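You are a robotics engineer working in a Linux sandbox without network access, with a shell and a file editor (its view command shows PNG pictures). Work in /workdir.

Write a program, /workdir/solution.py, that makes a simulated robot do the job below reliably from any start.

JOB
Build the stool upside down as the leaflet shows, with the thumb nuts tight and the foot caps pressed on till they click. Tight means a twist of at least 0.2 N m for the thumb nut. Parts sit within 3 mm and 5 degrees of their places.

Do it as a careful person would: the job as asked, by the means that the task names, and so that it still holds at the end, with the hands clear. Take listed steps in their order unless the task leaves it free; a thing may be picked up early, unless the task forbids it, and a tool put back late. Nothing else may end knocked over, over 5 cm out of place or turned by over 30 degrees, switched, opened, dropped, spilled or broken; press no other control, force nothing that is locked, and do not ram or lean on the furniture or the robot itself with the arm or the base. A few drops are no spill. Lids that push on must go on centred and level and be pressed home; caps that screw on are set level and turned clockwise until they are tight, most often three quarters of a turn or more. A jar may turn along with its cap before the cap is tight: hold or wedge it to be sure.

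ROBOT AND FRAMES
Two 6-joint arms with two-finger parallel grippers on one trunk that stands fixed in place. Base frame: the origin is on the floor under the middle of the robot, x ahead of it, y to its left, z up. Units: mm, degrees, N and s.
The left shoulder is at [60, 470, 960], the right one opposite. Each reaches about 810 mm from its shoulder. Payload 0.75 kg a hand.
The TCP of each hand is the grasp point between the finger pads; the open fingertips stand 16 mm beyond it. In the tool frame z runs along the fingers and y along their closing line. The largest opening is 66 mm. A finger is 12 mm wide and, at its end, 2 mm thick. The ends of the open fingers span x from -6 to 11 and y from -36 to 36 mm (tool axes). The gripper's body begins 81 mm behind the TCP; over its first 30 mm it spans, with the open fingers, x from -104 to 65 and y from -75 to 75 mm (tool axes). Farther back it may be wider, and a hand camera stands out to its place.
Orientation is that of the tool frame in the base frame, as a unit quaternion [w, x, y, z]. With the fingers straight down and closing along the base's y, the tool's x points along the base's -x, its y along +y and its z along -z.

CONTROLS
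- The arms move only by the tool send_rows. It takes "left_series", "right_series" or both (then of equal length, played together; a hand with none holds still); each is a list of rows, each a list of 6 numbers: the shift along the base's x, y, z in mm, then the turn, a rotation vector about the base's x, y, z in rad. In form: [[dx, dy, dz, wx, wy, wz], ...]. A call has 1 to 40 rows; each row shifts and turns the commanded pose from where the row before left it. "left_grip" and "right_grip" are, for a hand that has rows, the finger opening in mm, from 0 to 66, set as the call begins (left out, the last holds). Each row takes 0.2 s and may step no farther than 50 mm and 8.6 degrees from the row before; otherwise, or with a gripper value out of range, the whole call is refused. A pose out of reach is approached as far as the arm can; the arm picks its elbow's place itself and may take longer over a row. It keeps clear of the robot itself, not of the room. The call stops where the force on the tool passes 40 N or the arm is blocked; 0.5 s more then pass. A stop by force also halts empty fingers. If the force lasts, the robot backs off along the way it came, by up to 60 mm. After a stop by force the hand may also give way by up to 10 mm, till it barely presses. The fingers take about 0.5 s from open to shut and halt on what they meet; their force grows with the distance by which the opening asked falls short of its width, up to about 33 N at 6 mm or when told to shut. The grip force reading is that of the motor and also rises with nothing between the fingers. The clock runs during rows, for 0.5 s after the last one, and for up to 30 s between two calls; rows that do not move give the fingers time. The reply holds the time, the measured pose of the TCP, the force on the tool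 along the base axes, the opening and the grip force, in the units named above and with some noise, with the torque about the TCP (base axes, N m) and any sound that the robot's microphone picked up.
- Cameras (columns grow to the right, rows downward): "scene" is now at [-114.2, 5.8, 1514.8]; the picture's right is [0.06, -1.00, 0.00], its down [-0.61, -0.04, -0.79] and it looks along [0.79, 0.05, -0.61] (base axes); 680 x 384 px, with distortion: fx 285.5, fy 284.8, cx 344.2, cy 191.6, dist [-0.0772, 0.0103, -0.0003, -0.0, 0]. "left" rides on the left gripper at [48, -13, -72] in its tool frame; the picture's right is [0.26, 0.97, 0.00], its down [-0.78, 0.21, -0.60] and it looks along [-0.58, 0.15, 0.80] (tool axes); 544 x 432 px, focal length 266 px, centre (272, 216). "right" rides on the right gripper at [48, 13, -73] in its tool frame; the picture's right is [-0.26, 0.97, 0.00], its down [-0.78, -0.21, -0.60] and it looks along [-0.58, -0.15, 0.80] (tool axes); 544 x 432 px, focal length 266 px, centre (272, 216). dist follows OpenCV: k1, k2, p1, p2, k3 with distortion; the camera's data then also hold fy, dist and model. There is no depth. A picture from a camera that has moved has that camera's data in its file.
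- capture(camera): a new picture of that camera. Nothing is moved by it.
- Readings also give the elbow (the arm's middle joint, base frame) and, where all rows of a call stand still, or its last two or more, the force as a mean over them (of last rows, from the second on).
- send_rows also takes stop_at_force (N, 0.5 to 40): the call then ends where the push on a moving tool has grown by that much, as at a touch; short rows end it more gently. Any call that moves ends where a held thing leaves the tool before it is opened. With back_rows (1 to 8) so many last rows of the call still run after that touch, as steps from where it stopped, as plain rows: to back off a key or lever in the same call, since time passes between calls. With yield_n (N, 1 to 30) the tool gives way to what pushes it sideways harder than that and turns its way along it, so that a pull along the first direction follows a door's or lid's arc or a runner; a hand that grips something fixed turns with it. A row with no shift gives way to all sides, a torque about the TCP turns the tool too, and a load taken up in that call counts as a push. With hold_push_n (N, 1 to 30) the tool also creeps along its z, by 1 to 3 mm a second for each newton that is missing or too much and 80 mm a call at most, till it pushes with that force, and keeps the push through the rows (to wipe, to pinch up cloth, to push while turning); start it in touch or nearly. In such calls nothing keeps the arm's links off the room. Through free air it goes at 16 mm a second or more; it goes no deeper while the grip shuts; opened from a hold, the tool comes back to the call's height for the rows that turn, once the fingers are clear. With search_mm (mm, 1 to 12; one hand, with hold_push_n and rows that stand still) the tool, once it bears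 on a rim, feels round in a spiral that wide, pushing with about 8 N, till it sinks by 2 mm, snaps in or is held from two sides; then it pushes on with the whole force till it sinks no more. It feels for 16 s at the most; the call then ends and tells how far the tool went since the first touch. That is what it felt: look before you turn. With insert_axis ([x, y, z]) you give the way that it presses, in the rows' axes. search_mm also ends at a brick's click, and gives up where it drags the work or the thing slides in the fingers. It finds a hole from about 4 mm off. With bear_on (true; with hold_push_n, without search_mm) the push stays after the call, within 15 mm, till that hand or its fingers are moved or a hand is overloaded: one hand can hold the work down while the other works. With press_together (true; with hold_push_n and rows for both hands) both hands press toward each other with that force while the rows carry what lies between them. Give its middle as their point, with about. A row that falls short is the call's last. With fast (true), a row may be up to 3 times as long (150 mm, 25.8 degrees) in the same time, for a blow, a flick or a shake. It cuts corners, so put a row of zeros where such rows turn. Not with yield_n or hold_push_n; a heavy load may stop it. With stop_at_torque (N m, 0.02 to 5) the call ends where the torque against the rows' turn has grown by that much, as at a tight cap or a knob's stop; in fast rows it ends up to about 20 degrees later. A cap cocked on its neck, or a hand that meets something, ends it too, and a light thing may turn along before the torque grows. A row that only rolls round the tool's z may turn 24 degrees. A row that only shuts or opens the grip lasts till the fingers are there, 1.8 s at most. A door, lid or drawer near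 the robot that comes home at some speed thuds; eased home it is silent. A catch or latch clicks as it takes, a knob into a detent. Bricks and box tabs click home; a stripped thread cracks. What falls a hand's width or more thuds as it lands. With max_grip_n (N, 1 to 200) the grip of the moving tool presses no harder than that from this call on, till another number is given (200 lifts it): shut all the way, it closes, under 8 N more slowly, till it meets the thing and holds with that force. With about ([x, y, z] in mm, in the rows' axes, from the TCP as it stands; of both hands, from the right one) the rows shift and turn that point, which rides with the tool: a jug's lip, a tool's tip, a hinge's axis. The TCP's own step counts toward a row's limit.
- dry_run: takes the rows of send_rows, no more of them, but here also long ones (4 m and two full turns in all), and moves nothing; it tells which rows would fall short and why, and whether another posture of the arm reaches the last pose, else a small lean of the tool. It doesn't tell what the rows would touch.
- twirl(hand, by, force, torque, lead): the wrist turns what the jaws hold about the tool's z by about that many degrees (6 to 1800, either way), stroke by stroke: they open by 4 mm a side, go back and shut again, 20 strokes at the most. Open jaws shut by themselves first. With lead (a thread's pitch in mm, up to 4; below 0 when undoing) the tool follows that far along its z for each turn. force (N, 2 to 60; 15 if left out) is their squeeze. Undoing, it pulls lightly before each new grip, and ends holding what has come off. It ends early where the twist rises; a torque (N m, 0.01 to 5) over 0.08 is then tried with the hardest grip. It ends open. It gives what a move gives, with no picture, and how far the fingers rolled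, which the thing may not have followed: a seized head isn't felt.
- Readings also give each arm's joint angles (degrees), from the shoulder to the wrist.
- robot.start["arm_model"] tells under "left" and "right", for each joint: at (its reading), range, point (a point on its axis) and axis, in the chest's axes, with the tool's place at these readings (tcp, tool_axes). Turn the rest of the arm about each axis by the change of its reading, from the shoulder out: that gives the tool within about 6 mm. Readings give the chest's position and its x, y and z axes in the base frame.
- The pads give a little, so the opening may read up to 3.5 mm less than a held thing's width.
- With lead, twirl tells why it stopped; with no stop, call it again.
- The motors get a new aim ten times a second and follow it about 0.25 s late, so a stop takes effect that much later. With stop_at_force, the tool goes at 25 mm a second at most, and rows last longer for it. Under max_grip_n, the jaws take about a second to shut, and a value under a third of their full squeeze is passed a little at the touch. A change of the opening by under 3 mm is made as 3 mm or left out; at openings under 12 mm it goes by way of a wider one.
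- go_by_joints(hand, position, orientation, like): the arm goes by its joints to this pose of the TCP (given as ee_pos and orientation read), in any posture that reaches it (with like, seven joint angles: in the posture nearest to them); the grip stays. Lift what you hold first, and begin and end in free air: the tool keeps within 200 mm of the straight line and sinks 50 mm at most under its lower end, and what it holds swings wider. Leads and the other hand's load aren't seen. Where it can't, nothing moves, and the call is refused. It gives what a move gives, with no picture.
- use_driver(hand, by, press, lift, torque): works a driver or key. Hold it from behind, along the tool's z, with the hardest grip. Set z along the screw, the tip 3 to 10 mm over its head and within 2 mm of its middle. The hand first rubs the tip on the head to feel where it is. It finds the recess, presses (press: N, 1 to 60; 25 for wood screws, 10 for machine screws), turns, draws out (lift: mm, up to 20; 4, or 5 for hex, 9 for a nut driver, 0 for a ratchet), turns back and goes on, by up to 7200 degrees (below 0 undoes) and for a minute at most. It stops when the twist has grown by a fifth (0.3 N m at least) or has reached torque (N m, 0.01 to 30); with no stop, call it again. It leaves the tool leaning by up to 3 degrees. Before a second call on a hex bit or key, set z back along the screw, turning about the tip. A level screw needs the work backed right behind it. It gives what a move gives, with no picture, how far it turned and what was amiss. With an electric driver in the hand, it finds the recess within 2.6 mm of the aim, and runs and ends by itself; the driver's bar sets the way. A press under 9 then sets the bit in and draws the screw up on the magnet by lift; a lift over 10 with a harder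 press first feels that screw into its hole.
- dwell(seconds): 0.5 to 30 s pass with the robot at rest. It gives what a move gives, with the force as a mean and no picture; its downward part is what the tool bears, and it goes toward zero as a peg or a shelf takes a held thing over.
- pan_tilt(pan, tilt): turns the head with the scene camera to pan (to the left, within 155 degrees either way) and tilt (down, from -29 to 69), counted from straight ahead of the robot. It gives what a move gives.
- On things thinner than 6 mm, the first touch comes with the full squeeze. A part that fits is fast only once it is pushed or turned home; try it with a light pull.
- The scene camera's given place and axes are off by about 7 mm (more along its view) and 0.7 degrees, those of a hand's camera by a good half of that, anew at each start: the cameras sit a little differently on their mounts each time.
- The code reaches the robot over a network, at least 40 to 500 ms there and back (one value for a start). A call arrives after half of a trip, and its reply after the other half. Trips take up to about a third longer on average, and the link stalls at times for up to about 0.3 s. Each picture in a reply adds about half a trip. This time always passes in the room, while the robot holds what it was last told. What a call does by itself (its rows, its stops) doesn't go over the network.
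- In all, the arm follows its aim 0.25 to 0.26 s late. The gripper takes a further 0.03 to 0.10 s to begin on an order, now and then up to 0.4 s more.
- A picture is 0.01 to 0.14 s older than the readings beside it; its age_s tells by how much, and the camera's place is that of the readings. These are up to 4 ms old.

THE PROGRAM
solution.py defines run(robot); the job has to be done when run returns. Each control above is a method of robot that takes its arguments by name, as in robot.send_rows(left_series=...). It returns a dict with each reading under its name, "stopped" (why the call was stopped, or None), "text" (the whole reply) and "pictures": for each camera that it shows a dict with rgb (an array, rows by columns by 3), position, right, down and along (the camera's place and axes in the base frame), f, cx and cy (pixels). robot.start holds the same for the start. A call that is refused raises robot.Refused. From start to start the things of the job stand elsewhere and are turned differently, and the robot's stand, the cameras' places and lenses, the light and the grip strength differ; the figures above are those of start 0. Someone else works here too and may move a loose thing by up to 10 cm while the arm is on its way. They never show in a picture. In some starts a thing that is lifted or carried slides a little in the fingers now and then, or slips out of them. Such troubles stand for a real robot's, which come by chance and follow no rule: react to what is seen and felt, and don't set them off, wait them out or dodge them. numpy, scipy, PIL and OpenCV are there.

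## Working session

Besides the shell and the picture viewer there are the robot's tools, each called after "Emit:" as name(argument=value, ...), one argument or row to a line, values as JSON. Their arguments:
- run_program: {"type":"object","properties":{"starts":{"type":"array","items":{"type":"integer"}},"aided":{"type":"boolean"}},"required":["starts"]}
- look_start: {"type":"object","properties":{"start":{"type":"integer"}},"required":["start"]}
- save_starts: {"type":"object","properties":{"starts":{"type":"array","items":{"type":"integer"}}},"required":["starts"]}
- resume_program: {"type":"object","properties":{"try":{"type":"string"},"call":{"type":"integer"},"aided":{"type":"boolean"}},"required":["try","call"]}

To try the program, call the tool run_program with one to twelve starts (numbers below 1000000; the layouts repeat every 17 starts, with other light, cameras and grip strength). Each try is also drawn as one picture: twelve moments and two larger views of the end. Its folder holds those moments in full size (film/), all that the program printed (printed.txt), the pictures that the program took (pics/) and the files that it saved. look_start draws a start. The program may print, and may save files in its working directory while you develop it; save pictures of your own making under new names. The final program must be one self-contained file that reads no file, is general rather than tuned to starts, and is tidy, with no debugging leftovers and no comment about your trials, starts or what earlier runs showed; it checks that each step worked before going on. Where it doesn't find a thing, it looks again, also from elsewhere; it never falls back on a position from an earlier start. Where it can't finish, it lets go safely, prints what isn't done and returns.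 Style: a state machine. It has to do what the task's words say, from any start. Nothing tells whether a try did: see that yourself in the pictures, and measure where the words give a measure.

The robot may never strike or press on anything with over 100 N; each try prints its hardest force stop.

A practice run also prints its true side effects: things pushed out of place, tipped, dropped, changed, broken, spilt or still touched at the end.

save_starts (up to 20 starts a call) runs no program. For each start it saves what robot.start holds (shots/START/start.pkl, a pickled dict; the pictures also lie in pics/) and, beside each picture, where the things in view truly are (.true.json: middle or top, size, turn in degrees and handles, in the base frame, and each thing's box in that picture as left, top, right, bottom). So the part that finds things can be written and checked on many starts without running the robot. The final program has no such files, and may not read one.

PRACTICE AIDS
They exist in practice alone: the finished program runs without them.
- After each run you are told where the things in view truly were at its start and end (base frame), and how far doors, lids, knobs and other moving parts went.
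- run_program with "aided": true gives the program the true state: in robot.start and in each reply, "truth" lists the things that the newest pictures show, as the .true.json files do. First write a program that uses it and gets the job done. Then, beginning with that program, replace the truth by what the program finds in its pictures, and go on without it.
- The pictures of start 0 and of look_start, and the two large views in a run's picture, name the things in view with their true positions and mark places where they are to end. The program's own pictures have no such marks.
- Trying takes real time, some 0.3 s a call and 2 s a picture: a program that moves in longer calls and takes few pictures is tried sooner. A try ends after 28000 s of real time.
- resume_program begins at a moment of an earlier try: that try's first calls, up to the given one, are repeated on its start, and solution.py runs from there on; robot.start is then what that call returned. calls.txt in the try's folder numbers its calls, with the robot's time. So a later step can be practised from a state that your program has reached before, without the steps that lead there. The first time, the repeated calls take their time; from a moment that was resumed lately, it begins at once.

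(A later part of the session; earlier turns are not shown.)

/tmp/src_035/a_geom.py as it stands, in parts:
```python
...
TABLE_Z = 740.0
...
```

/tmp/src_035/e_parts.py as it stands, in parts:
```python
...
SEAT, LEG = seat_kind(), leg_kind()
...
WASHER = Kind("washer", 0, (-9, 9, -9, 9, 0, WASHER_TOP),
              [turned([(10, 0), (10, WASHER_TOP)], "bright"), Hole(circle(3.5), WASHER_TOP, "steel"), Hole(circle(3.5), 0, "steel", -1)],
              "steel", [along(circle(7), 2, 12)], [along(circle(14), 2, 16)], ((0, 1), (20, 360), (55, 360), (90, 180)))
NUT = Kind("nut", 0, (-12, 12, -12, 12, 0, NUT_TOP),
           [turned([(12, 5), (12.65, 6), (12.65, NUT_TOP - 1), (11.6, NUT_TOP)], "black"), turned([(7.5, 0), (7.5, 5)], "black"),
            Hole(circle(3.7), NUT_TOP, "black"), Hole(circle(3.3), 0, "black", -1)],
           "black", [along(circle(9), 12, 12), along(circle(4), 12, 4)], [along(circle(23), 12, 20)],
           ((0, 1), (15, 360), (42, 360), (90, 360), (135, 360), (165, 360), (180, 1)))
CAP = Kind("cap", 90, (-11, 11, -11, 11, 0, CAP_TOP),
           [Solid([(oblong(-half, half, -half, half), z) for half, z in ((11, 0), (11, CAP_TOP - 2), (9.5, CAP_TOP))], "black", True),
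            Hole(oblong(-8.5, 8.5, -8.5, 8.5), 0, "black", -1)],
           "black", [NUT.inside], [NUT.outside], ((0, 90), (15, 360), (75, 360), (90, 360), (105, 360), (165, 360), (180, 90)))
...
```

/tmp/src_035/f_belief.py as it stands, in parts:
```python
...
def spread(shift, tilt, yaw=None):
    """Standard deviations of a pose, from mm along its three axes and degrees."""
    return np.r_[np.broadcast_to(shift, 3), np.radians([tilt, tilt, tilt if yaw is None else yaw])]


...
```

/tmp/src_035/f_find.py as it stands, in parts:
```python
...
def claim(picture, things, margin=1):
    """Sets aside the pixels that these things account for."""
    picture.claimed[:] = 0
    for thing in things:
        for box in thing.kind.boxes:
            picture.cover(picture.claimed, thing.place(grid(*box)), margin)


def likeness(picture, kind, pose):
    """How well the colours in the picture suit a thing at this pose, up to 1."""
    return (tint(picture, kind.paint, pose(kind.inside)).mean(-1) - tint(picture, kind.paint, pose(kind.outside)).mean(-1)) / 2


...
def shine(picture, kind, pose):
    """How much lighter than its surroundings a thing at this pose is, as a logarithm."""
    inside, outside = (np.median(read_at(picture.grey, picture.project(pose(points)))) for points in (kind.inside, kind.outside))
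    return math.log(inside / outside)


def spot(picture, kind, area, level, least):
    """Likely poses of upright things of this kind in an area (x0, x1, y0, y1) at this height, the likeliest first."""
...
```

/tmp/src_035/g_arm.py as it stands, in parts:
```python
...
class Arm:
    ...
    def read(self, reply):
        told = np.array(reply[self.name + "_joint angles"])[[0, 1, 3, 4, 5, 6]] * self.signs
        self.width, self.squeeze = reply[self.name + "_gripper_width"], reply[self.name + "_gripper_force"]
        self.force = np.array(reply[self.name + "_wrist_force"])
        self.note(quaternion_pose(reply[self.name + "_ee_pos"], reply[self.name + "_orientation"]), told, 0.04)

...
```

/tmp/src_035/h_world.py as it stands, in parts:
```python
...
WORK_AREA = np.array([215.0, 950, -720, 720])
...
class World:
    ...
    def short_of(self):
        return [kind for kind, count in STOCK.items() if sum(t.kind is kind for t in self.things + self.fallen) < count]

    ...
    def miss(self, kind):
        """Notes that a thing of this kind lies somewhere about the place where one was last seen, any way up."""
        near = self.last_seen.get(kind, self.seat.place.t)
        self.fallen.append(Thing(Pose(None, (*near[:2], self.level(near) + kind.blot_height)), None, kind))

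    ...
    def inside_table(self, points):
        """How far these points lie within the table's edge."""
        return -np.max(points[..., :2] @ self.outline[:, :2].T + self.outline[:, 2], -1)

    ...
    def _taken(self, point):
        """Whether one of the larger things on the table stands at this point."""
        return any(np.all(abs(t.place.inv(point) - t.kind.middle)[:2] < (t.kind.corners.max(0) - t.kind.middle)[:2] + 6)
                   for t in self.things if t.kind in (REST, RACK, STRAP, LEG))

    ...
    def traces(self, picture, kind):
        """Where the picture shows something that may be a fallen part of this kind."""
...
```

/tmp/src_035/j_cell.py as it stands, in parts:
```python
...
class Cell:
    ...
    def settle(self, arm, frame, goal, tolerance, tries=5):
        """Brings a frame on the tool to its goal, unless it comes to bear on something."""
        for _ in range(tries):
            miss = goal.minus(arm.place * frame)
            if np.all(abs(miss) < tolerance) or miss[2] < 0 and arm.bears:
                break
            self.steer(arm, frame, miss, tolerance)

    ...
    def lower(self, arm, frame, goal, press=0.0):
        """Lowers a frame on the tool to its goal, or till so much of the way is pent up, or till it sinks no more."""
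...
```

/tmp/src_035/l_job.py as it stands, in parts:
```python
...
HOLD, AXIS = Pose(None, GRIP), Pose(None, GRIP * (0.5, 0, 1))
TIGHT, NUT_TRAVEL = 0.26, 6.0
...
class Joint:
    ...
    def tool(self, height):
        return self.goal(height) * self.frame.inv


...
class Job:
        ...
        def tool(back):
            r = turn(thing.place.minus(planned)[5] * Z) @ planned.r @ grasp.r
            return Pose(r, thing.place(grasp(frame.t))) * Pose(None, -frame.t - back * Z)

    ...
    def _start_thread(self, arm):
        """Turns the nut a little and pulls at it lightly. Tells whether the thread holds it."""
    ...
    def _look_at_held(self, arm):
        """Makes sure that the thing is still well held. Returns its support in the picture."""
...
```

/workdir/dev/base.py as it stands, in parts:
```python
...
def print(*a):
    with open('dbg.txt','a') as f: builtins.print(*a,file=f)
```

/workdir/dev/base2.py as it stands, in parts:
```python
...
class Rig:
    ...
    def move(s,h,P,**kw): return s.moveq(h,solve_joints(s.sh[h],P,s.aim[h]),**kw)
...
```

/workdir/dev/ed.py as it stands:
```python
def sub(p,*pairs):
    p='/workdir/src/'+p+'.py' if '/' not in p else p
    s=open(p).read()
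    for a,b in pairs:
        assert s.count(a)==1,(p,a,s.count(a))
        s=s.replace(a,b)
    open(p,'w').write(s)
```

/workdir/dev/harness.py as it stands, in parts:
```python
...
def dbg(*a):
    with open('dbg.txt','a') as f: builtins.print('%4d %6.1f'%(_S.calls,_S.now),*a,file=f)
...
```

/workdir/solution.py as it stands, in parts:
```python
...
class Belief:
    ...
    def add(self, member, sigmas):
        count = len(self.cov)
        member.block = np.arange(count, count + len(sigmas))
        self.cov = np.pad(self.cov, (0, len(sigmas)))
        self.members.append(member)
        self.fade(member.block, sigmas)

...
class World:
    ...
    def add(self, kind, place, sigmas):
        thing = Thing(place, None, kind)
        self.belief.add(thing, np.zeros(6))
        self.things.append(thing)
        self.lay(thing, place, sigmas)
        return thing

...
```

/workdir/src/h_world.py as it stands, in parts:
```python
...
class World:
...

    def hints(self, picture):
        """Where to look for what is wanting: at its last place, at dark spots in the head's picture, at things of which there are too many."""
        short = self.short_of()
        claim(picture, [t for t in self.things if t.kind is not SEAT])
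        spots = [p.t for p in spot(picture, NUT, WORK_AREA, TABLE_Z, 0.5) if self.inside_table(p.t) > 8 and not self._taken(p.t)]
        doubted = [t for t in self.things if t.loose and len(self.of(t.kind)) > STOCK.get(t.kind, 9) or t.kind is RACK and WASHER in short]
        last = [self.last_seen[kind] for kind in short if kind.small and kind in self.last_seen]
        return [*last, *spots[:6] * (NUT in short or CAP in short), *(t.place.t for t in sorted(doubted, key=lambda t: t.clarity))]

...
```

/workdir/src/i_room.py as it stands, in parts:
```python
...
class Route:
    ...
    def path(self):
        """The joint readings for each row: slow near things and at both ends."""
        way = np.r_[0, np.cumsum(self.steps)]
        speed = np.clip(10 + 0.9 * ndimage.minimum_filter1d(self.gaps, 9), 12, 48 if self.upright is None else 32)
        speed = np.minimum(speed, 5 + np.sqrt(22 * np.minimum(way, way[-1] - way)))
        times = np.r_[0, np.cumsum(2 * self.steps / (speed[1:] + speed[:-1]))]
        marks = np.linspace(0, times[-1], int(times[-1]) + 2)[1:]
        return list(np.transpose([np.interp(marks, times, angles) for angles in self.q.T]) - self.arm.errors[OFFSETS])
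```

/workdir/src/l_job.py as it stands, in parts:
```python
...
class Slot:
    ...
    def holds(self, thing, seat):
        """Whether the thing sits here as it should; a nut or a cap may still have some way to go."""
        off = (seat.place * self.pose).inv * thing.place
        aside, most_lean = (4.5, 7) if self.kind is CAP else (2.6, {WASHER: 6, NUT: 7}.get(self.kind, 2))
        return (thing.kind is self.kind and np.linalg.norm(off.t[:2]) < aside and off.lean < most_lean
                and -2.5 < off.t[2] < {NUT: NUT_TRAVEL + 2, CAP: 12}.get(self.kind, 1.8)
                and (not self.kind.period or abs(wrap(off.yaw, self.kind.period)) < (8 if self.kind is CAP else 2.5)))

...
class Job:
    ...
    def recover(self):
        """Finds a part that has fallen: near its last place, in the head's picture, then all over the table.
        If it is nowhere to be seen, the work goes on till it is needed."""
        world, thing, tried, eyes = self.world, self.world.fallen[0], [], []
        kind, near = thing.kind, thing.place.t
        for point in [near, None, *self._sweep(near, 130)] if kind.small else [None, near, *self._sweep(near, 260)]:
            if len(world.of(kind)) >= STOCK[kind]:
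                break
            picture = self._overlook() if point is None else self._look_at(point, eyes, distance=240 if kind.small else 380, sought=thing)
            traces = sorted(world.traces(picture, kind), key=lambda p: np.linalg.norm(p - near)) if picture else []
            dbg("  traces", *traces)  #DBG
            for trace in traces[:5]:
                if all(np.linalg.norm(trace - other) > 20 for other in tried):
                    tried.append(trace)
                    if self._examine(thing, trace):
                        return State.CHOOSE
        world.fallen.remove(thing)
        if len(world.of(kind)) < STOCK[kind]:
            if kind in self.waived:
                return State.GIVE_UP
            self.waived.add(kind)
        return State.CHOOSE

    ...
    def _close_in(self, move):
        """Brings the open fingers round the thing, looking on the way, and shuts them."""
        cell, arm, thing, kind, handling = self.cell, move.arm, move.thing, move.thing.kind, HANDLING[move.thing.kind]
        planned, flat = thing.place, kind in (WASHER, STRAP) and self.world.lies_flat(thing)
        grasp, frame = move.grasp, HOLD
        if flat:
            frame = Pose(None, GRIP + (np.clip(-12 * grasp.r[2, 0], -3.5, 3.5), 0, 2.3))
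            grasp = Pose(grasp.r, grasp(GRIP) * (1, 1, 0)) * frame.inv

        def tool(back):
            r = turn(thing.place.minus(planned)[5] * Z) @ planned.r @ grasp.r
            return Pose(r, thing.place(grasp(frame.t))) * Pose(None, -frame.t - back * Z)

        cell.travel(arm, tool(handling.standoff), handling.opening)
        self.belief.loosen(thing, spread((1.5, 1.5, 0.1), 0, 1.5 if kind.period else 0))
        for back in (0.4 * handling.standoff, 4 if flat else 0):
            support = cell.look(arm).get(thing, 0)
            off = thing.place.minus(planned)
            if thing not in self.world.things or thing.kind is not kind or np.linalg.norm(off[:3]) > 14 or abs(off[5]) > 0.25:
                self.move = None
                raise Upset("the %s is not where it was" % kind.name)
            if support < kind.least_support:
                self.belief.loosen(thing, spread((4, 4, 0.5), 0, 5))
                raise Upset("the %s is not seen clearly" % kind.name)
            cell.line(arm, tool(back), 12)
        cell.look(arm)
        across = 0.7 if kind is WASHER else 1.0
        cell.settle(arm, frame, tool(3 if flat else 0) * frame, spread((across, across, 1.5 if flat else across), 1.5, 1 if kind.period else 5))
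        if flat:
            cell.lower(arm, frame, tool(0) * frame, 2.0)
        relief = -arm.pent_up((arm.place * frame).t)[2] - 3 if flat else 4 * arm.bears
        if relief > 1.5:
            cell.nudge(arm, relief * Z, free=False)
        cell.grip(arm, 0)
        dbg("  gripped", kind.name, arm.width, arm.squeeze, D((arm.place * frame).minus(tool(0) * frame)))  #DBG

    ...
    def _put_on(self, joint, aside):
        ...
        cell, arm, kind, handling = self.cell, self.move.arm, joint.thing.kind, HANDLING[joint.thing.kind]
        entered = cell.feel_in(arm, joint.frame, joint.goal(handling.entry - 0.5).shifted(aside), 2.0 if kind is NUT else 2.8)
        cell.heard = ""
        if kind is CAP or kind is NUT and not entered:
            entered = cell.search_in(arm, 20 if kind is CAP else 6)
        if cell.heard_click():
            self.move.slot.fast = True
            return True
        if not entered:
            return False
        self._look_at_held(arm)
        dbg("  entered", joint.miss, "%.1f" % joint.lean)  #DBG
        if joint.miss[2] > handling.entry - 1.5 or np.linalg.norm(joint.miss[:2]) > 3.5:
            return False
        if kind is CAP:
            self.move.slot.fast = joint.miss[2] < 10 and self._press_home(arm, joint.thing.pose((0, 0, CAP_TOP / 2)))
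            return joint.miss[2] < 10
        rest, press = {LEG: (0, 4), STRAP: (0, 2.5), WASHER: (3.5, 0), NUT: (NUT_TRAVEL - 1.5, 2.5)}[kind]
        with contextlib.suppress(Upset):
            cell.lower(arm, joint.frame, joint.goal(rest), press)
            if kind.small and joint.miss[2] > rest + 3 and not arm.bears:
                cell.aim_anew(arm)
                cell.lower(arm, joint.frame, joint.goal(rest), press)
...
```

```bash
cd /workdir; cat > /tmp/e.py <<'EOF'
exec(open('/workdir/dev/ed.py').read())
sub('i_room',('''        """The joint readings for each row: slow near things and at both ends."""
        way = np.r_[0, np.cumsum(self.steps)]
        speed = np.clip(10 + 0.9 * ndimage.minimum_filter1d(self.gaps, 9), 12, 48 if self.upright is None else 32)
''','''        """The joint readings for each row: slow near things, at both ends and with something in the hand."""
        way, held = np.r_[0, np.cumsum(self.steps)], self.arm.held
        fastest = 48 if held is None else 18 if held.kind.small else 32
        speed = np.clip(10 + 0.9 * ndimage.minimum_filter1d(self.gaps, 9), 12, fastest)
'''))
sub('h_world',('''        short = self.short_of()
        claim(picture, [t for t in self.things if t.kind is not SEAT])
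        spots = [p.t for p in spot(picture, NUT, WORK_AREA, TABLE_Z, 0.5) if self.inside_table(p.t) > 8 and not self._taken(p.t)]
        doubted''','''        short, spots = self.short_of(), self.dark_spots(picture)
        doubted'''),
('''    def hints(self, picture):''','''    def dark_spots(self, picture):
        """Where the head's picture shows something small and dark that nothing accounts for, the clearest first."""
        claim(picture, [t for t in self.things if t.kind is not SEAT])
        spots = [p for p in spot(picture, NUT, WORK_AREA, TABLE_Z, 0.1) if self.inside_table(p.t) > 8 and not self._taken(p.t)]
        merits = np.array([likeness(picture, NUT, p) - shine(picture, NUT, p) for p in spots])
        return [spots[k].t for k in np.argsort(-merits) if merits[k] > 0.7]

    def hints(self, picture):'''))
sub('l_job',('''            traces = sorted(world.traces(picture, kind), key=lambda p: np.linalg.norm(p - near)) if picture else []
''','''            traces = sorted(world.traces(picture, kind), key=lambda p: np.linalg.norm(p - near))[:5] if picture else []
            if point is None and kind.paint == "black":
                traces += [p + kind.blot_height * Z for p in world.dark_spots(picture)[:3]]
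'''),
('for trace in traces[:5]:','for trace in traces:'),
('NUT: NUT_TRAVEL + 2, CAP','NUT: NUT_TRAVEL + 4.5, CAP'),
('''        if not entered:
            return False
        self._look_at_held(arm)
        dbg("  entered", joint.miss, "%.1f" % joint.lean)  #DBG
        if joint.miss[2] > handling.entry - 1.5 or np.linalg.norm(joint.miss[:2]) > 3.5:
            return False
''','''        if entered:
            self._look_at_held(arm)
        dbg("  entered", entered, joint.miss, "%.1f" % joint.lean)  #DBG
        if not entered or joint.miss[2] > handling.entry - 1.5 or np.linalg.norm(joint.miss[:2]) > 3.5:
            return kind is NUT and self._start_thread(arm)
'''),
('''        grasp, frame = move.grasp, HOLD
        if flat:''','''        grasp, frame, felt = move.grasp, HOLD, flat or kind is WASHER and thing.tipped
        if flat:'''),
('for back in (0.4 * handling.standoff, 4 if flat else 0):','for back in (0.4 * handling.standoff, 4 if felt else 0):'),
('''        cell.settle(arm, frame, tool(3 if flat else 0) * frame, spread((across, across, 1.5 if flat else across), 1.5, 1 if kind.period else 5))
        if flat:
            cell.lower(arm, frame, tool(0) * frame, 2.0)
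''','''        tolerance = spread((across, across, 1.5 if felt else across), 1.5, 1 if kind.period else 5)
        cell.settle(arm, frame, tool(3 if felt else 0) * frame, tolerance)
        if felt:
            cell.lower(arm, frame, tool(0) * frame, 2.0 * flat)
'''))
EOF
python3 /tmp/e.py; cat src/g_arm.py
```

```text
# ---------------------------------------------------------------- an arm with its hand and camera

GRIP = np.array([3.0, 0.0, 14.0])
FINGER_EDGES = [((8.13, 2.34, 16), (17.41, 22.43, -30), 0.5, 16), ((8, 0, 16.3), (-1, 0, 16.3), 0.85, 6),
                ((-1.79, 0, 16), (-25.75, 6.71, -50), 0.95, 20)]
FINGER_HULLS = [np.array([(8.2, 0, 16.3), (-1.9, 0, 16.3), (8.2, 2.3, 16.3), (-1.9, 2.3, 16.3), (-30, 7.9, -62), (-19, 34, -62),
                          (17.4, 22.4, -30), (21, 3.8, -21), (20, 8, -62), (20, 34, -62)]),
                np.array([(x, y, z) for x, z in ((20, -38), (26, -41), (30, -46), (32, -52), (29, -66), (0, -66)) for y in (7, 25)])]
OFFSETS, BASE, FLEX, WRIST, LOCAL = slice(0, 6), slice(6, 12), slice(12, 18), slice(18, 24), slice(24, 30)
LOCAL_SPREAD = spread(0.6, 0.12)
USUAL_LOADS = np.array([0, 6.5, 3.4, 0, 0.15, 0])
STIFFNESS = np.array([1.7, 3.0, 4.5, 1.0, 1.5, 0.5])
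MOST_LAG = 6.3
SHIFT_GRID = np.array(list(itertools.product(range(-4, 5), repeat=3)))


def quaternion_pose(position, q):
    return Pose(Rotation.from_quat([q[1], q[2], q[3], q[0]]).as_matrix(), position)


class Arm:
    """Knows where the hand truly is from the readings, and makes up for the friction of the joints."""

    def __init__(self, name, start, belief):
        self.name, self.side, self.belief = name, SIDES[name], belief
        self.shoulder = np.array([60.0, 470.0 * self.side, 960.0])
        self.signs = np.array([-self.side, 1, 1, -self.side, 1, -self.side])
        self.errors = np.zeros(30)
        belief.add(self, np.r_[1.8, 1.2, 1.2, 4, 3, 5, spread(2.5, 0.2, 0.01), 0, 0.15, 0.3, 1.5, 1.5, 0, spread(0.8, 0.2), LOCAL_SPREAD])
        self.q = None
        self.read(start)
        self.aim = self.q.copy()
        self.bias, self.ripple = np.zeros((2, 6))
        self.load, self.load_at, self.strength = 0.0, GRIP, 10.3
        picture = Picture(start["pictures"][name])
        self.cast = picture.cast
        self.given_mount = quaternion_pose(start[name + "_ee_pos"], start[name + "_orientation"]).inv * picture.given
        self.camera = Thing(self.given_mount, self)
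        belief.add(self.camera, np.zeros(6))
        self.held, self.parked, self.sliding = None, False, False

    # readings

    def read(self, reply):
        told = np.array(reply[self.name + "_joint angles"])[[0, 1, 3, 4, 5, 6]] * self.signs
        self.width, self.squeeze = reply[self.name + "_gripper_width"], reply[self.name + "_gripper_force"]
        self.force = np.array(reply[self.name + "_wrist_force"])
        self.note(quaternion_pose(reply[self.name + "_ee_pos"], reply[self.name + "_orientation"]), told, 0.04)

    def note(self, tool, told, sigma):
        """Takes the joint angles from a reading of the tool's pose and a coarser one of their own."""
        links = Links(self.shoulder, told)
        scale = 1 / spread(0.06, 0.035)
        rows = np.vstack([links.rates(links.tool.t) * scale[:, None], np.eye(6) / sigma])
        q = told + np.linalg.lstsq(rows, np.r_[tool.minus(links.tool) * scale, np.zeros(6)], rcond=None)[0]
        if self.q is not None:
            kept = math.exp(-np.linalg.norm((q - self.q) * (1, 1, 0.7, 0.5, 0.5, 0.3)) / 20)
            self.belief.fade(self.block[LOCAL], LOCAL_SPREAD, kept)
            self.errors[LOCAL] *= kept
        self.q = q
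        self.correct(0)

    # the true pose

    def correct(self, change):
        if np.any(change) or np.isscalar(change):
            self.errors += change
            self.place = self.true_pose(self.q)

    def true_links(self, q):
        loads = Links(self.shoulder, q).loads() - USUAL_LOADS
        return Links(self.shoulder, q + self.errors[OFFSETS] + self.errors[FLEX] * loads), loads

    def true_pose(self, q):
        base = Pose(None, self.shoulder).nudged(self.errors[BASE]) * Pose(None, -self.shoulder)
        return (base * self.true_links(q)[0].tool * Pose().nudged(self.errors[WRIST])).nudged(self.errors[LOCAL])

    def rates(self, point, size):
        links, loads = self.true_links(self.q)
        joints, lever = links.rates(point), point - self.place.t
        rates = np.zeros((6, size))
        rates[:, self.block] = np.c_[joints, carried(np.eye(3), point - self.shoulder), joints * loads,
                                     carried(self.place.r, lever), carried(np.eye(3), lever)]
        return rates

    def joints_for(self, tool, near):
        """The readings at which the tool truly has this pose."""
        offsets, goal = self.errors[OFFSETS], tool
        for _ in range(3):
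            near = solve_joints(self.shoulder, goal, None if near is None else near + offsets) - offsets
            if past_ends(near, 0):
                raise NoWay("out of reach")
            goal = goal.nudged(tool.minus(self.true_pose(near)))
        return near

    # the camera

    def finger_points(self):
        points, tangents = [], []
        for side, (a, b, share, count) in itertools.product((1, -1), FINGER_EDGES):
            a, b = ((np.array(p) + (0, self.width / 2, 0)) * (1, side, 1) for p in (a, b))
            points.append(a + (b - a) * np.linspace(0.06, share, count)[:, None])
            tangents.append(np.tile(unit(b - a), (count, 1)))
        return np.vstack(points), np.vstack(tangents)

    def find_mount(self, picture):
        """Finds where the camera sits on the hand from the outline of the fingers. Returns how well that fits."""
        points, tangents = self.finger_points()
        inner = np.c_[np.full(len(points), 5.0), np.sign(points[:, 1]) * (self.width / 2 + 4), np.minimum(points[:, 2], 10) - 3]

        def outline(mount):
            pixels = picture.project(points, mount)
            normals = unit((picture.project(points + 0.01 * tangents, mount) - pixels)[:, ::-1] * (1, -1))
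            return pixels, normals * -np.sign(np.sum(normals * (picture.project(inner, mount) - pixels), 1))[:, None]

        pixels, normals = outline(self.given_mount)
        shown = picture.shows(pixels, 10)
        shifts = np.array(list(itertools.product(np.arange(-14.0, 15), repeat=3)))
        tried = picture.project(points[shown] - shifts[:, None], self.given_mount)
        dark = picture.shade("dark", 1.5)
        contrast = read_at(dark, tried - 2 * normals[shown]) - read_at(dark, tried + 2 * normals[shown])
        error = np.r_[shifts[np.argmax(np.clip(contrast, 0, 0.5).sum(1) - 0.01 * np.sum(shifts ** 2, 1))], 0, 0, 0]
        for reach in (7, 4, 2.5):
            pixels, normals = outline(self.given_mount.nudged(error))
            shift, weight = picture.seek(pixels, normals, np.ones(len(pixels), bool), "dark", reach)
            pixels = pixels + normals * shift[:, None]

            def misfit(e):
                off = np.sum((picture.project(points, self.given_mount.nudged(e)) - pixels) * normals, 1)
                return np.r_[off * np.sqrt(weight) * 8 / reach, e / spread(6.0, 0.3)]

            error = optimize.least_squares(misfit, error, loss="soft_l1", x_scale=spread(1.0, 0.3)).x
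        self.camera.pose = self.given_mount.nudged(error)
        return np.mean((abs(shift) < 1) & (weight > 0.2))

    def develop(self, data):
        """A picture from the hand's camera, placed where it truly was taken and with the fingers masked."""
        picture = Picture(data, self.cast)
        self.cast = picture.cast
        self.note(picture.given * self.given_mount.inv, self.q, 1.0)
        self.mask_fingers(picture, self.width)
        return picture

    def mask_fingers(self, picture, width):
        picture.pose = self.camera.place
        for hull, side in itertools.product(FINGER_HULLS, (1, -1)):
            picture.cover(picture.blocked, self.place((hull + (0, width / 2, 0)) * (1, side, 1)))

    # friction and strength

    @property
    def bears(self):
        """Whether the hand bears down on something."""
        return self.force[2] + self.load > 7.5

    def burden(self, q):
        links = Links(self.shoulder, q)
        return links.burden(self.load, links.tool(self.load_at))

    def pinned(self, q):
        """Whether the shoulder can only hold and lower its load in this posture, not raise it."""
        return (self.burden(q) > self.strength) & (not self.sliding)

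    def within_strength(self, path):
        """The path with the elbow doing the lifting wherever the shoulder cannot."""
        made = [self.q]
        for q in path:
            made.append(with_shoulder_at(self.shoulder, q, made[-1][1]) if q[1] < made[-1][1] and self.pinned(made[-1]) else q)
        return made[1:]

    def band(self, q):
        """For each joint, where it comes to rest relative to its aim: the middle and half the width."""
        links = Links(self.shoulder, q)
        own = links.loads()[1]
        extra = links.moments(links.tool(self.load_at)) * self.load
        middle = np.array([0, 0.55 + 0.13 * own, 0.3, 0, 0, 0]) + extra / STIFFNESS + self.bias
        return middle, np.array([0.17, 0.3 + 0.125 * own, 0.4, 0.12, 0.2, 0.15]) + abs(extra) * (0, 0.125, 0.07, 0.1, 0.1, 0)

    def strain(self):
        """Where each joint stands relative to the middle of its band, and the band's half width."""
        middle, slack = self.band(self.q)
        return self.q - self.aim - middle - self.ripple, slack

    def at_rest(self, rest, slack):
        """The nearest place in its band at which each joint can stand."""
        return np.clip(rest, -slack, slack + (0, 9 * self.pinned(self.q), 0, 0, 0, 0))

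    def pent_up(self, point):
        """How far this point would move if nothing held it."""
        rest, slack = self.strain()
        return Links(self.shoulder, self.q).rates(point)[:3] @ (self.at_rest(rest, slack) - rest)

    def aims_along(self, path):
        """Aims that take the joints through these angles."""
        rest, slack = self.strain()
        aims, before, push = [], self.q, -np.clip(rest / slack, -1, 1) * (abs(rest) < 1.5 * slack)
        if self.pinned(self.q):
            push[1] = min(push[1], 0)
        for q in path:
            moved = abs(q - before) > 0.3 * np.minimum(slack, 0.5)
            push = np.where(moved, np.sign(q - before), push)
            before = np.where(moved, q, before)
            middle, slack = self.band(q)
            aims.append(q - middle + push * slack)
        return aims

    def shift_for(self, point, wanted, scale):
        """The plain shift of the command that comes nearest to the wanted move of a point, and the move it gives."""
        links = Links(self.shoulder, self.q)
        rates, to_joints = links.rates(point), np.linalg.inv(links.rates(links.tool.t))[:, :3]
        rest, slack = self.strain()
        rest, best = self.at_rest(rest, slack), wanted[:3]
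        for step in (1.6, 0.5, 0.15):
            shifts = best + step * SHIFT_GRID
            turns = shifts @ to_joints.T
            moves = (self.at_rest(rest - turns, slack) - rest + turns) @ rates.T
            wound_up = beyond(self.q[1] - self.aim[1] - turns[:, 1], MOST_LAG, 0.1)
            k = np.argmin(np.sum(((moves - wanted) / scale) ** 2, 1) + 0.01 * np.sum(shifts ** 2, 1) + wound_up)
            best = shifts[k]
        return best, moves[k]

    def learn(self, before, rate):
        """After a move through free air, a joint that was just moving stands at the edge of its band."""
        rest, slack = self.strain()
        moving = abs(self.q - before) > 0.25 * np.minimum(slack, 0.6)
        miss = rest - np.where(moving, -np.sign(self.q - before) * slack, self.at_rest(rest, slack))
        lasting = rate * np.clip(miss, -0.8, 0.8)
        self.bias += lasting
        self.ripple += miss - lasting

    def rows(self, aims):
        """The rows that lead the command through these aims, cut up where a step is too long."""
        rows = []
        for aim in aims:
            for count in itertools.count(1):
                poses = [Links(self.shoulder, self.aim + (aim - self.aim) * k / count).tool for k in range(count + 1)]
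                steps = np.array([b.minus(a) for a, b in zip(poses, poses[1:])])
                if np.all(np.linalg.norm(steps[:, :3], axis=1) < 49) and np.all(np.linalg.norm(steps[:, 3:], axis=1) < 0.148):
                    break
            rows += steps.tolist()
            self.aim = aim
        return rows
```

```bash
cd /workdir; cat dev/build.py; cat src/a_geom.py | head -60; cat src/e_parts.py; python3 dev/build.py final; awk 'length>140' solution.py | wc -l; awk 'length>130' solution.py | wc -l; awk 'length>120' solution.py | wc -l; wc solution.py; python3 -m pyflakes solution.py 2>&1 | head; which pylint flake8 ruff black
```

```text
"""python3 dev/build.py final | dev [script.py] : writes solution.py"""
import sys,glob,re
src=''.join(open(f).read() for f in sorted(glob.glob('/workdir/src/[a-z]_*.py')))
if sys.argv[1]=='final':
    src=''.join(l for l in src.splitlines(True) if not l.rstrip().endswith('#DBG'))
else:
    src+=open('/workdir/dev/harness.py').read()
    for f in sys.argv[2:]: src+='\n'+(open(f).read() if f.endswith('.py') else f)
open('/workdir/solution.py','w').write(src); compile(src,'solution.py','exec'); print(len(src.splitlines()),'lines')
import contextlib
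import copy
import enum
import itertools
import math

import cv2
import numpy as np
from scipy import linalg, ndimage, optimize, spatial
from scipy.spatial.transform import Rotation

X, Y, Z = np.eye(3)
TABLE_Z = 740.0


class Upset(Exception):
    """Something has not gone as planned."""


class NoWay(Upset):
    """A move was not begun, for want of reach or room."""


# ---------------------------------------------------------------- geometry

def unit(v):
    return v / np.maximum(np.linalg.norm(v, axis=-1, keepdims=True), 1e-12)


def turn(vector):
    return Rotation.from_rotvec(vector).as_matrix()


def turn_of(matrix):
    return Rotation.from_matrix(matrix).as_rotvec()


def wrap(degrees, period=360.0):
    return (degrees + period / 2) % period - period / 2


def heading(v):
    return np.degrees(np.arctan2(v[..., 1], v[..., 0]))


def sigmoid(x):
    return 0.5 + 0.5 * np.tanh(x / 2)


def about(axis, degrees):
    """A turn, or an array of turns, about the x (0), y (1) or z (2) axis."""
    angle = np.radians(degrees)
    i, j = (axis + 1) % 3, (axis + 2) % 3
    r = np.zeros(np.shape(angle) + (3, 3))
    r[..., axis, axis] = 1
    r[..., i, i] = r[..., j, j] = np.cos(angle)
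    r[..., j, i] = np.sin(angle)
    r[..., i, j] = -r[..., j, i]
    return r



# ---------------------------------------------------------------- the parts

SEAT_HALF, SEAT_TOP, STUD_TOP, STUD_AT, POST_AT = 150.0, 22.0, 42.0, 70.0, 125.0
POST_TOP, PLATE_TOP, STRAP_TOP, WASHER_TOP, NUT_TOP, CAP_TOP, CAP_DEPTH = 178.0, 3.0, 5.0, 2.0, 17.0, 24.0, 18.0
REST_TOP, PEG_TOP, PEGS = 14.0, 18.0, (-75, -25, 25, 75)
PLATE_HOLE = np.array([55.0, 55.0, 0.0])
CORNERS = np.array([(-1, -1), (1, -1), (1, 1), (-1, 1)])
STUDS = np.c_[CORNERS * STUD_AT, np.full(4, 33.0)]


class Kind:
    """A kind of thing: its shape, the boxes that it fills, points inside and outside by which it is spotted,
    and, if it is small, the ways it can come to lie after a fall (leans, each with the span of its headings)."""

    def __init__(self, name, period, boxes, shape=(), paint=None, inside=(), outside=(), leans=()):
        self.name, self.period, self.shape, self.paint = name, period, shape, paint
        self.boxes = np.array(boxes, float).reshape(-1, 3, 2)
        self.inside, self.outside = (np.vstack(p) if p else None for p in (inside, outside))
        self.corners = np.vstack([grid(*box) for box in self.boxes])
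        self.hull = np.vstack([part.corners for part in shape if isinstance(part, Solid)] or [self.corners])
        self.middle = (self.corners.min(0) + self.corners.max(0)) / 2
        self.radius = np.linalg.norm((self.corners - self.middle)[:, :2], axis=1).max()
        self.stances = [about(2, np.arange(0, span, 15)) @ about(1, lean) for lean, span in leans]
        self.small, self.blot_height = bool(leans), min(self.middle[2], 35)
        self.least_support = 0.2 if paint == "black" else 0.3


def seat_kind():
    levels = [(2, 0), (0, 2), (0, SEAT_TOP - 2), (2, SEAT_TOP)]
    shape = [Solid([(rounded_square(SEAT_HALF - inset, 12 - inset), z) for inset, z in levels], "wood")]
    boxes = [(-SEAT_HALF, SEAT_HALF, -SEAT_HALF, SEAT_HALF, 0, SEAT_TOP)]
    for x, y in CORNERS * STUD_AT:
        shape.append(turned([(3, SEAT_TOP), (3, STUD_TOP - 0.8), (2.2, STUD_TOP)], "steel", (x, y), 16))
        boxes.append((x - 3, x + 3, y - 3, y + 3, SEAT_TOP, STUD_TOP))
    for corner, place in itertools.product(CORNERS, ((125, 49), (49, 125))):
        shape.append(turned([(2, SEAT_TOP), (2, 29), (0.8, 31)], "steel", corner * place, 8))
    return Kind("seat", 90, boxes, shape, "wood", [along(rounded_square(142, 12), SEAT_TOP, 40), along(circle(50), SEAT_TOP, 8)],
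                [along(rounded_square(165, 20), 11, 40)])


def leg_kind():
    plate = np.array([[8, 8], [82, 8], [82, 66], [66, 82], [8, 82]], float)
    shape = [prism(rounded_square(8, 1.2, 2), 0, POST_TOP, "gold"),
             prism(oblong(8, 88, -7.8, 7.8), 0, 15.8, "gold"), prism(oblong(-7.8, 7.8, 8, 88), 0, 15.8, "gold"),
             prism(plate, 0, PLATE_TOP, "gold"), Hole(circle(3.4, PLATE_HOLE[:2]), PLATE_TOP, "gold"),
             Hole(circle(2.3, (76, 0)), 16, "gold"), Hole(circle(2.3, (0, 76)), 16, "gold")]
    boxes = [(-8, 8, -8, 8, 0, POST_TOP), (8, 88, -8, 8, 0, 16), (-8, 8, 8, 88, 0, 16), (8, 82, 8, 82, 0, PLATE_TOP)]
    inside = [grid([0], [0], range(30, 171, 10)), along(oblong(0, 73, 0, 73), 6, 20), along(circle(18, (38, 38)), 6, 4)]
    outside = [along(oblong(-22, 98, -22, 98), 6, 28), grid((-15, 15), (-15, 15), (90, 130, 170))]
    return Kind("leg", 360, boxes, shape, "gold", inside, outside)


SEAT, LEG = seat_kind(), leg_kind()
STRAP = Kind("strap", 180, (-85, 85, -12, 12, 0, STRAP_TOP),
             [prism(oblong(-85, 85, -12, 12), 0, STRAP_TOP, "black", False),
              *(Hole(circle(4.4, (x, 0)), STRAP_TOP, "black") for x in (-STUD_AT, STUD_AT))],
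             "black", [along(oblong(-80, 80, -7, 7), 4, 30)], [along(oblong(-93, 93, -20, 20), 4, 40)])
WASHER = Kind("washer", 0, (-9, 9, -9, 9, 0, WASHER_TOP),
              [turned([(10, 0), (10, WASHER_TOP)], "bright"), Hole(circle(3.5), WASHER_TOP, "steel"), Hole(circle(3.5), 0, "steel", -1)],
              "steel", [along(circle(7), 2, 12)], [along(circle(14), 2, 16)], ((0, 1), (20, 360), (55, 360), (90, 180)))
NUT = Kind("nut", 0, (-12, 12, -12, 12, 0, NUT_TOP),
           [turned([(12, 5), (12.65, 6), (12.65, NUT_TOP - 1), (11.6, NUT_TOP)], "black"), turned([(7.5, 0), (7.5, 5)], "black"),
            Hole(circle(3.7), NUT_TOP, "black"), Hole(circle(3.3), 0, "black", -1)],
           "black", [along(circle(9), 12, 12), along(circle(4), 12, 4)], [along(circle(23), 12, 20)],
           ((0, 1), (15, 360), (42, 360), (90, 360), (135, 360), (165, 360), (180, 1)))
CAP = Kind("cap", 90, (-11, 11, -11, 11, 0, CAP_TOP),
           [Solid([(oblong(-half, half, -half, half), z) for half, z in ((11, 0), (11, CAP_TOP - 2), (9.5, CAP_TOP))], "black", True),
            Hole(oblong(-8.5, 8.5, -8.5, 8.5), 0, "black", -1)],
           "black", [NUT.inside], [NUT.outside], ((0, 90), (15, 360), (75, 360), (90, 360), (105, 360), (165, 360), (180, 90)))
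RACK = Kind("washer board", 180, [(-100, 100, -18, 18, 0, 6), *((x - 4, x + 4, -4, 4, 0, 21) for x in PEGS)],
            [prism(oblong(-100, 100, -18, 18), 0, 6, "wood", False)],
            "wood", [along(oblong(-95, 95, -12, 12), 6, 30)], [along(oblong(-110, 110, -28, 28), 6, 40)])
REST = Kind("strap rest", 180, [(x - 7, x + 7, -30, 30, 0, REST_TOP) for x in (-46, 46)])
LEAFLET = Kind("leaflet", 360, [(15 * k, 130 - 15 * k, -212, 212, 100 * k, 100 * k + 100) for k in range(3)], (), "steel",
               [grid([3], np.linspace(-200, 200, 21), [8]), grid([10], (-204, -198, 198, 204), [30])],
               [grid([-12], np.linspace(-200, 200, 21), [0]), grid([10], (-232, -222, 222, 232), [30])])
2917 lines
7
45
131
  2917  18402 155732 solution.py
python3.13: No module named pyflakeswhich: no pylint in (/usr/local/sbin:/usr/local/bin:/usr/sbin:/usr/bin:/sbin:/bin)
which: no flake8 in (/usr/local/sbin:/usr/local/bin:/usr/sbin:/usr/bin:/sbin:/bin)
which: no ruff in (/usr/local/sbin:/usr/local/bin:/usr/sbin:/usr/bin:/sbin:/bin)
which: no black in (/usr/local/sbin:/usr/local/bin:/usr/sbin:/usr/bin:/sbin:/bin)
```

```bash
cd /workdir; cat > dev/unused.py <<'EOF'
import ast,re,collections
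src=open('/workdir/solution.py').read(); tree=ast.parse(src)
words=collections.Counter(re.findall(r'[A-Za-z_][A-Za-z_0-9]*',src))
names=set()
for n in ast.walk(tree):
    if isinstance(n,(ast.FunctionDef,ast.ClassDef)): names.add(n.name)
    if isinstance(n,ast.Name) and isinstance(n.ctx,ast.Store): names.add(n.id)
    if isinstance(n,ast.Attribute) and isinstance(n.ctx,ast.Store): names.add(n.attr)
    if isinstance(n,(ast.Import,ast.ImportFrom)):
        for a in n.names: names.add(a.asname or a.name)
print('once:',sorted(n for n in names if words[n]<2))
loads=collections.Counter(n.attr for n in ast.walk(tree) if isinstance(n,ast.Attribute) and isinstance(n.ctx,ast.Load))
print('attr never read:',sorted({n.attr for n in ast.walk(tree) if isinstance(n,ast.Attribute) and isinstance(n.ctx,ast.Store) and not loads[n.attr]}))
for f in ast.walk(tree):
    if isinstance(f,ast.FunctionDef):
        st={n.id for n in ast.walk(f) if isinstance(n,ast.Name) and isinstance(n.ctx,ast.Store)}|{a.arg for a in f.args.args}
        ld={n.id for n in ast.walk(f) if isinstance(n,ast.Name) and isinstance(n.ctx,ast.Load)}
        u=st-ld-{'_','self'}
        if u: print(f.name,u)
EOF
python3 dev/unused.py; awk 'length>135 {print NR": "length}' solution.py | tr '\n' ' '; grep -n "#" solution.py | grep -v "# ------" | cut -c1-120; grep -n "dbg\|DBG\|save_\|_S\b" solution.py; sed -n 60,213p src/a_geom.py
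```

```text
once: ['__call__', '__getitem__', '__mul__', 'check', 'choose', 'draw_seat', 'pick', 'recover', 'regroup', 'search', 'set_down', 'squeeze', 'survey', 'tighten']
attr never read: ['along', 'edge', 'squeeze']
_discover {'support'}
overlook {'support'}
362: 137 549: 137 661: 139 850: 138 874: 136 963: 138 1315: 148 1382: 138 1389: 139 1399: 146 1400: 146 1443: 143 1445: 139 1474: 143 1482: 146 1876: 136 1922: 137 1932: 137 2055: 136 2071: 138 2208: 137 2277: 146 2465: 138 2553: 136 2912: 139 976:    # readings
997:    # the true pose
1030:    # the camera
1083:    # friction and strength
2390:    # states
2721:    # parts of states


def beyond(value, limit, scale):
    """A cost that is nil up to the limit and grows with the square of the excess."""
    return np.square(np.maximum((value - limit) / scale, 0))


class Pose:
    """A rigid placement, or an array of them: axes as the columns of r, origin at t."""

    def __init__(self, r=None, t=(0, 0, 0)):
        self.r = np.eye(3) if r is None else np.array(r, float)
        self.t = np.array(t, float)

    @staticmethod
    def flat(x, y, z, yaw=0.0):
        return Pose(about(2, yaw), (x, y, z))

    def __mul__(self, other):
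        return Pose(self.r @ other.r, (self.r @ other.t[..., None])[..., 0] + self.t)

    def __call__(self, points):
        points = np.asarray(points, float)
        return points @ self.r.swapaxes(-1, -2) + (self.t[..., None, :] if points.ndim > 1 else self.t)

    def __getitem__(self, index):
        return Pose(self.r[index], np.broadcast_to(self.t, self.r.shape[:-1])[index])

    @property
    def inv(self):
        return Pose(self.r.swapaxes(-1, -2), -(self.t[..., None, :] @ self.r)[..., 0, :])

    @property
    def yaw(self):
        return heading(self.r[..., 0])

    @property
    def lean(self):
        return np.degrees(np.arccos(np.clip(self.r[..., 2, 2], -1, 1)))

    def shifted(self, shift):
        return Pose(self.r, self.t + shift)

    def levelled(self, point):
        """Turned upright the shortest way, about this point of its own."""
        r = turn(unit(np.cross(self.r[:, 2], Z)) * math.radians(self.lean)) @ self.r
        return Pose(r, self(point) - r @ point)

    def nudged(self, twist):
        """Shifted and turned about its own origin, along the parent's axes."""
        return Pose(turn(twist[3:]) @ self.r, self.t + twist[:3])

    def minus(self, other):
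        return np.r_[self.t - other.t, turn_of(self.r @ other.r.T)]


# ---------------------------------------------------------------- shapes

def circle(radius, centre=(0, 0), sides=32):
    a = np.arange(sides) * 2 * np.pi / sides
    return np.c_[np.cos(a), np.sin(a)] * radius * (1 + 3.3 / sides ** 2) + centre


def oblong(x0, x1, y0, y1):
    return np.array([[x0, y0], [x1, y0], [x1, y1], [x0, y1]], float)


def rounded_square(half, radius, steps=5):
    corners = []
    for k in range(4):
        a = np.radians(90 * k + np.linspace(0, 90, steps))
        centre = (half - radius) * np.sign([np.cos(a[1]), np.sin(a[1])])
        corners.append(centre + radius * np.c_[np.cos(a), np.sin(a)])
    return np.vstack(corners)


def along(outline, z, count):
    """Points spread evenly along a closed outline, at this height."""
    closed = np.vstack([outline, outline[:1]])
    way = np.r_[0, np.cumsum(np.linalg.norm(np.diff(closed, axis=0), axis=1))]
    marks = (np.arange(count) + 0.5) * way[-1] / count
    return np.c_[np.interp(marks, way, closed[:, 0]), np.interp(marks, way, closed[:, 1]), np.full(count, z)]


def grid(*axes):
    return np.array(list(itertools.product(*axes)), float)


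class Solid:
    """A convex solid made of like outlines stacked along z."""

    def __init__(self, levels, paint, creases=False):
        self.paint = paint
        v = np.array([np.c_[ring, np.full(len(ring), z)] for ring, z in levels])
        m, n, _ = v.shape
        ahead = np.roll(v, -1, axis=1)
        sides = unit(np.cross(ahead[:-1] - v[:-1], v[1:] - v[:-1])).reshape(-1, 3)
        self.normals = np.vstack([sides, -Z, Z])
        self.offsets = np.r_[np.sum(sides * v[:-1].reshape(-1, 3), 1), -v[0, 0, 2], v[-1, 0, 2]]
        face = np.arange((m - 1) * n).reshape(m - 1, n)
        below = np.vstack([np.full(n, face.size), face])
        above = np.vstack([face, np.full(n, face.size + 1)])
        self.starts = np.vstack([v.reshape(-1, 3), v[:-1].reshape(-1, 3)])
        self.ends = np.vstack([ahead.reshape(-1, 3), v[1:].reshape(-1, 3)])
        self.left = np.r_[below.ravel(), np.roll(face, 1, axis=1).ravel()]
        self.right = np.r_[above.ravel(), face.ravel()]
        bend = np.sum(self.normals[self.left] * self.normals[self.right], 1)
        self.sharp = (bend < 0.65) & creases
        self.corners = v.reshape(-1, 3)
        self.centre = self.corners.mean(0)
        self.radius = np.linalg.norm(self.corners - self.centre, axis=1).max()

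    def edges(self, eye):
        """Edges that face the eye: their numbers, and whether each is an outline."""
        facing = self.normals @ eye > self.offsets
        outline = facing[self.left] != facing[self.right]
        index = np.flatnonzero(outline | (self.sharp & facing[self.left]))
        return index, outline[index]

    def hides(self, points, eye, grow=-0.15):
        """Which of the points it hides from the eye."""
        rays = eye - points
        along = np.clip(np.sum((self.centre - points) * rays, 1) / np.sum(rays ** 2, 1), 0, 1)
        gap = np.linalg.norm(points + along[:, None] * rays - self.centre, axis=1)
        near = np.flatnonzero(gap < self.radius + abs(grow))
        room = self.offsets + grow - points[near] @ self.normals.T
        rate = rays[near] @ self.normals.T
        cut = room / np.where(abs(rate) < 1e-9, 1e-9, rate)
        first = np.where(rate <= -1e-9, cut, 0).max(1, initial=0)
        last = np.where(rate > -1e-9, cut, 1).min(1, initial=1)
        hidden = np.zeros(len(points), bool)
        hidden[near] = first < last
        return hidden


class Hole:
    """The rim of a hole in a face that looks up, or down."""

    def __init__(self, outline, z, paint, facing=1):
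        self.paint, self.facing = paint, facing
        self.starts = np.c_[outline, np.full(len(outline), z)]
        self.ends, self.centre = np.roll(self.starts, -1, axis=0), self.starts.mean(0)

    def edges(self, eye):
        count = len(self.starts) if (eye[2] - self.centre[2]) * self.facing > 0 else 0
        return np.arange(count), np.zeros(count, bool)


def turned(profile, paint, centre=(0, 0), sides=32, creases=False):
    return Solid([(circle(r, centre, sides), z) for r, z in profile], paint, creases)


def prism(outline, z0, z1, paint, creases=True):
    return Solid([(outline, z0), (outline, z1)], paint, creases)
```

```bash
cd /workdir; grep -n "\.along\b\|\.edge\b\|squeeze" src/*.py | cut -c1-200; awk 'length>137 && !/#DBG$/ {print FILENAME":"FNR": "$0}' src/*.py
```

```text
src/c_fit.py:12:        self.edge, self.along, self.points, tangents, self.outline = (np.concatenate(c) for c in zip(*found))
src/g_arm.py:48:        self.width, self.squeeze = reply[self.name + "_gripper_width"], reply[self.name + "_gripper_force"]
src/l_job.py:543:        dbg("  gripped", kind.name, arm.width, arm.squeeze, D((arm.place * frame).minus(tool(0) * frame)))  #DBG
src/f_belief.py:95:             reach = {t: float(np.clip(round(2.5 * self.blur(t, camera, picture, cov) + 1.5), 2 + (stage == 0), widest[t])) for t in things}
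src/f_find.py:138:             fits = [fit_alone([picture], kind, place, spread(1.2, 0, 5), screens, Pose(None, place(kind.middle))) for picture in pictures]
src/g_arm.py:31:         belief.add(self, np.r_[1.8, 1.2, 1.2, 4, 3, 5, spread(2.5, 0.2, 0.01), 0, 0.15, 0.3, 1.5, 1.5, 0, spread(0.8, 0.2), LOCAL_SPREAD])
src/h_world.py:140:         move = hunt(picture, parts, lambda tries: middle * Pose(about(2, tries[:, 2]), tries * (1, 1, 0)) * middle.inv, (-22, -22, -6), (22, 22, 6))
src/h_world.py:212:         caps = [fit_alone([picture], CAP, Pose.flat(*place.t, place.yaw + yaw), spread((5, 5, 0), 0, 15), screens) for yaw in (0, 30, 60)]
src/h_world.py:220:         hits = [p for level in levels for p in spot(picture, kind, area, self.table.place.t[2] + level, 0.4 if kind is SEAT else 0.55)[:12]
src/h_world.py:230:                 starts = [place * Pose.flat(*kind.middle, yaw) * Pose(None, -kind.middle) for yaw in ((0, 90, 180, 270) if kind is LEG else (0,))]
src/h_world.py:231:                 place, support, _ = max((fit_alone([picture], kind, p, spread((5, 5, 0), 0, 8), screens) for p in starts), key=lambda fit: fit[2])
src/h_world.py:276:         """Where to look for what is wanting: at its last place, at dark spots in the head's picture, at things of which there are too many."""
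src/h_world.py:278:         doubted = [t for t in self.things if t.loose and len(self.of(t.kind)) > STOCK.get(t.kind, 9) or t.kind is RACK and WASHER in short]
src/h_world.py:307:             options = [(*size_up(pictures, k, centre, screens, room), k) for k in kinds for room in [Room.of(self, thing), None][:1 + on_stud]]
src/h_world.py:316:         if support < kind.least_support + (0.05 if faint else 0.14) or closeness < 0.17 * (not faint) or place(kind.hull)[:, 2].min() < floor - 4:
src/k_plan.py:195:         spots = Pose(np.tile(about(2, yaws), (len(points), 1, 1)), np.repeat(points, len(yaws), 0)) * Pose(None, -kind.middle * (1, 1, 0))
src/k_plan.py:403:         cost += sum(np.minimum(beyond(-np.linalg.norm(eyes - eye, axis=1), -200 if aslant else -130, 60 if aslant else 20), 6) for eye in shunned)
src/l_job.py:185:             picture = self._overlook() if point is None else self._look_at(point, eyes, distance=240 if kind.small else 380, sought=thing)
src/l_job.py:645:         reply = self.cell.play(arm, [[0.0] * 6] * 3 + [[0, 0, 0, *(axis * math.radians(angle / count)).tolist()]] * count, grip, **options)
```

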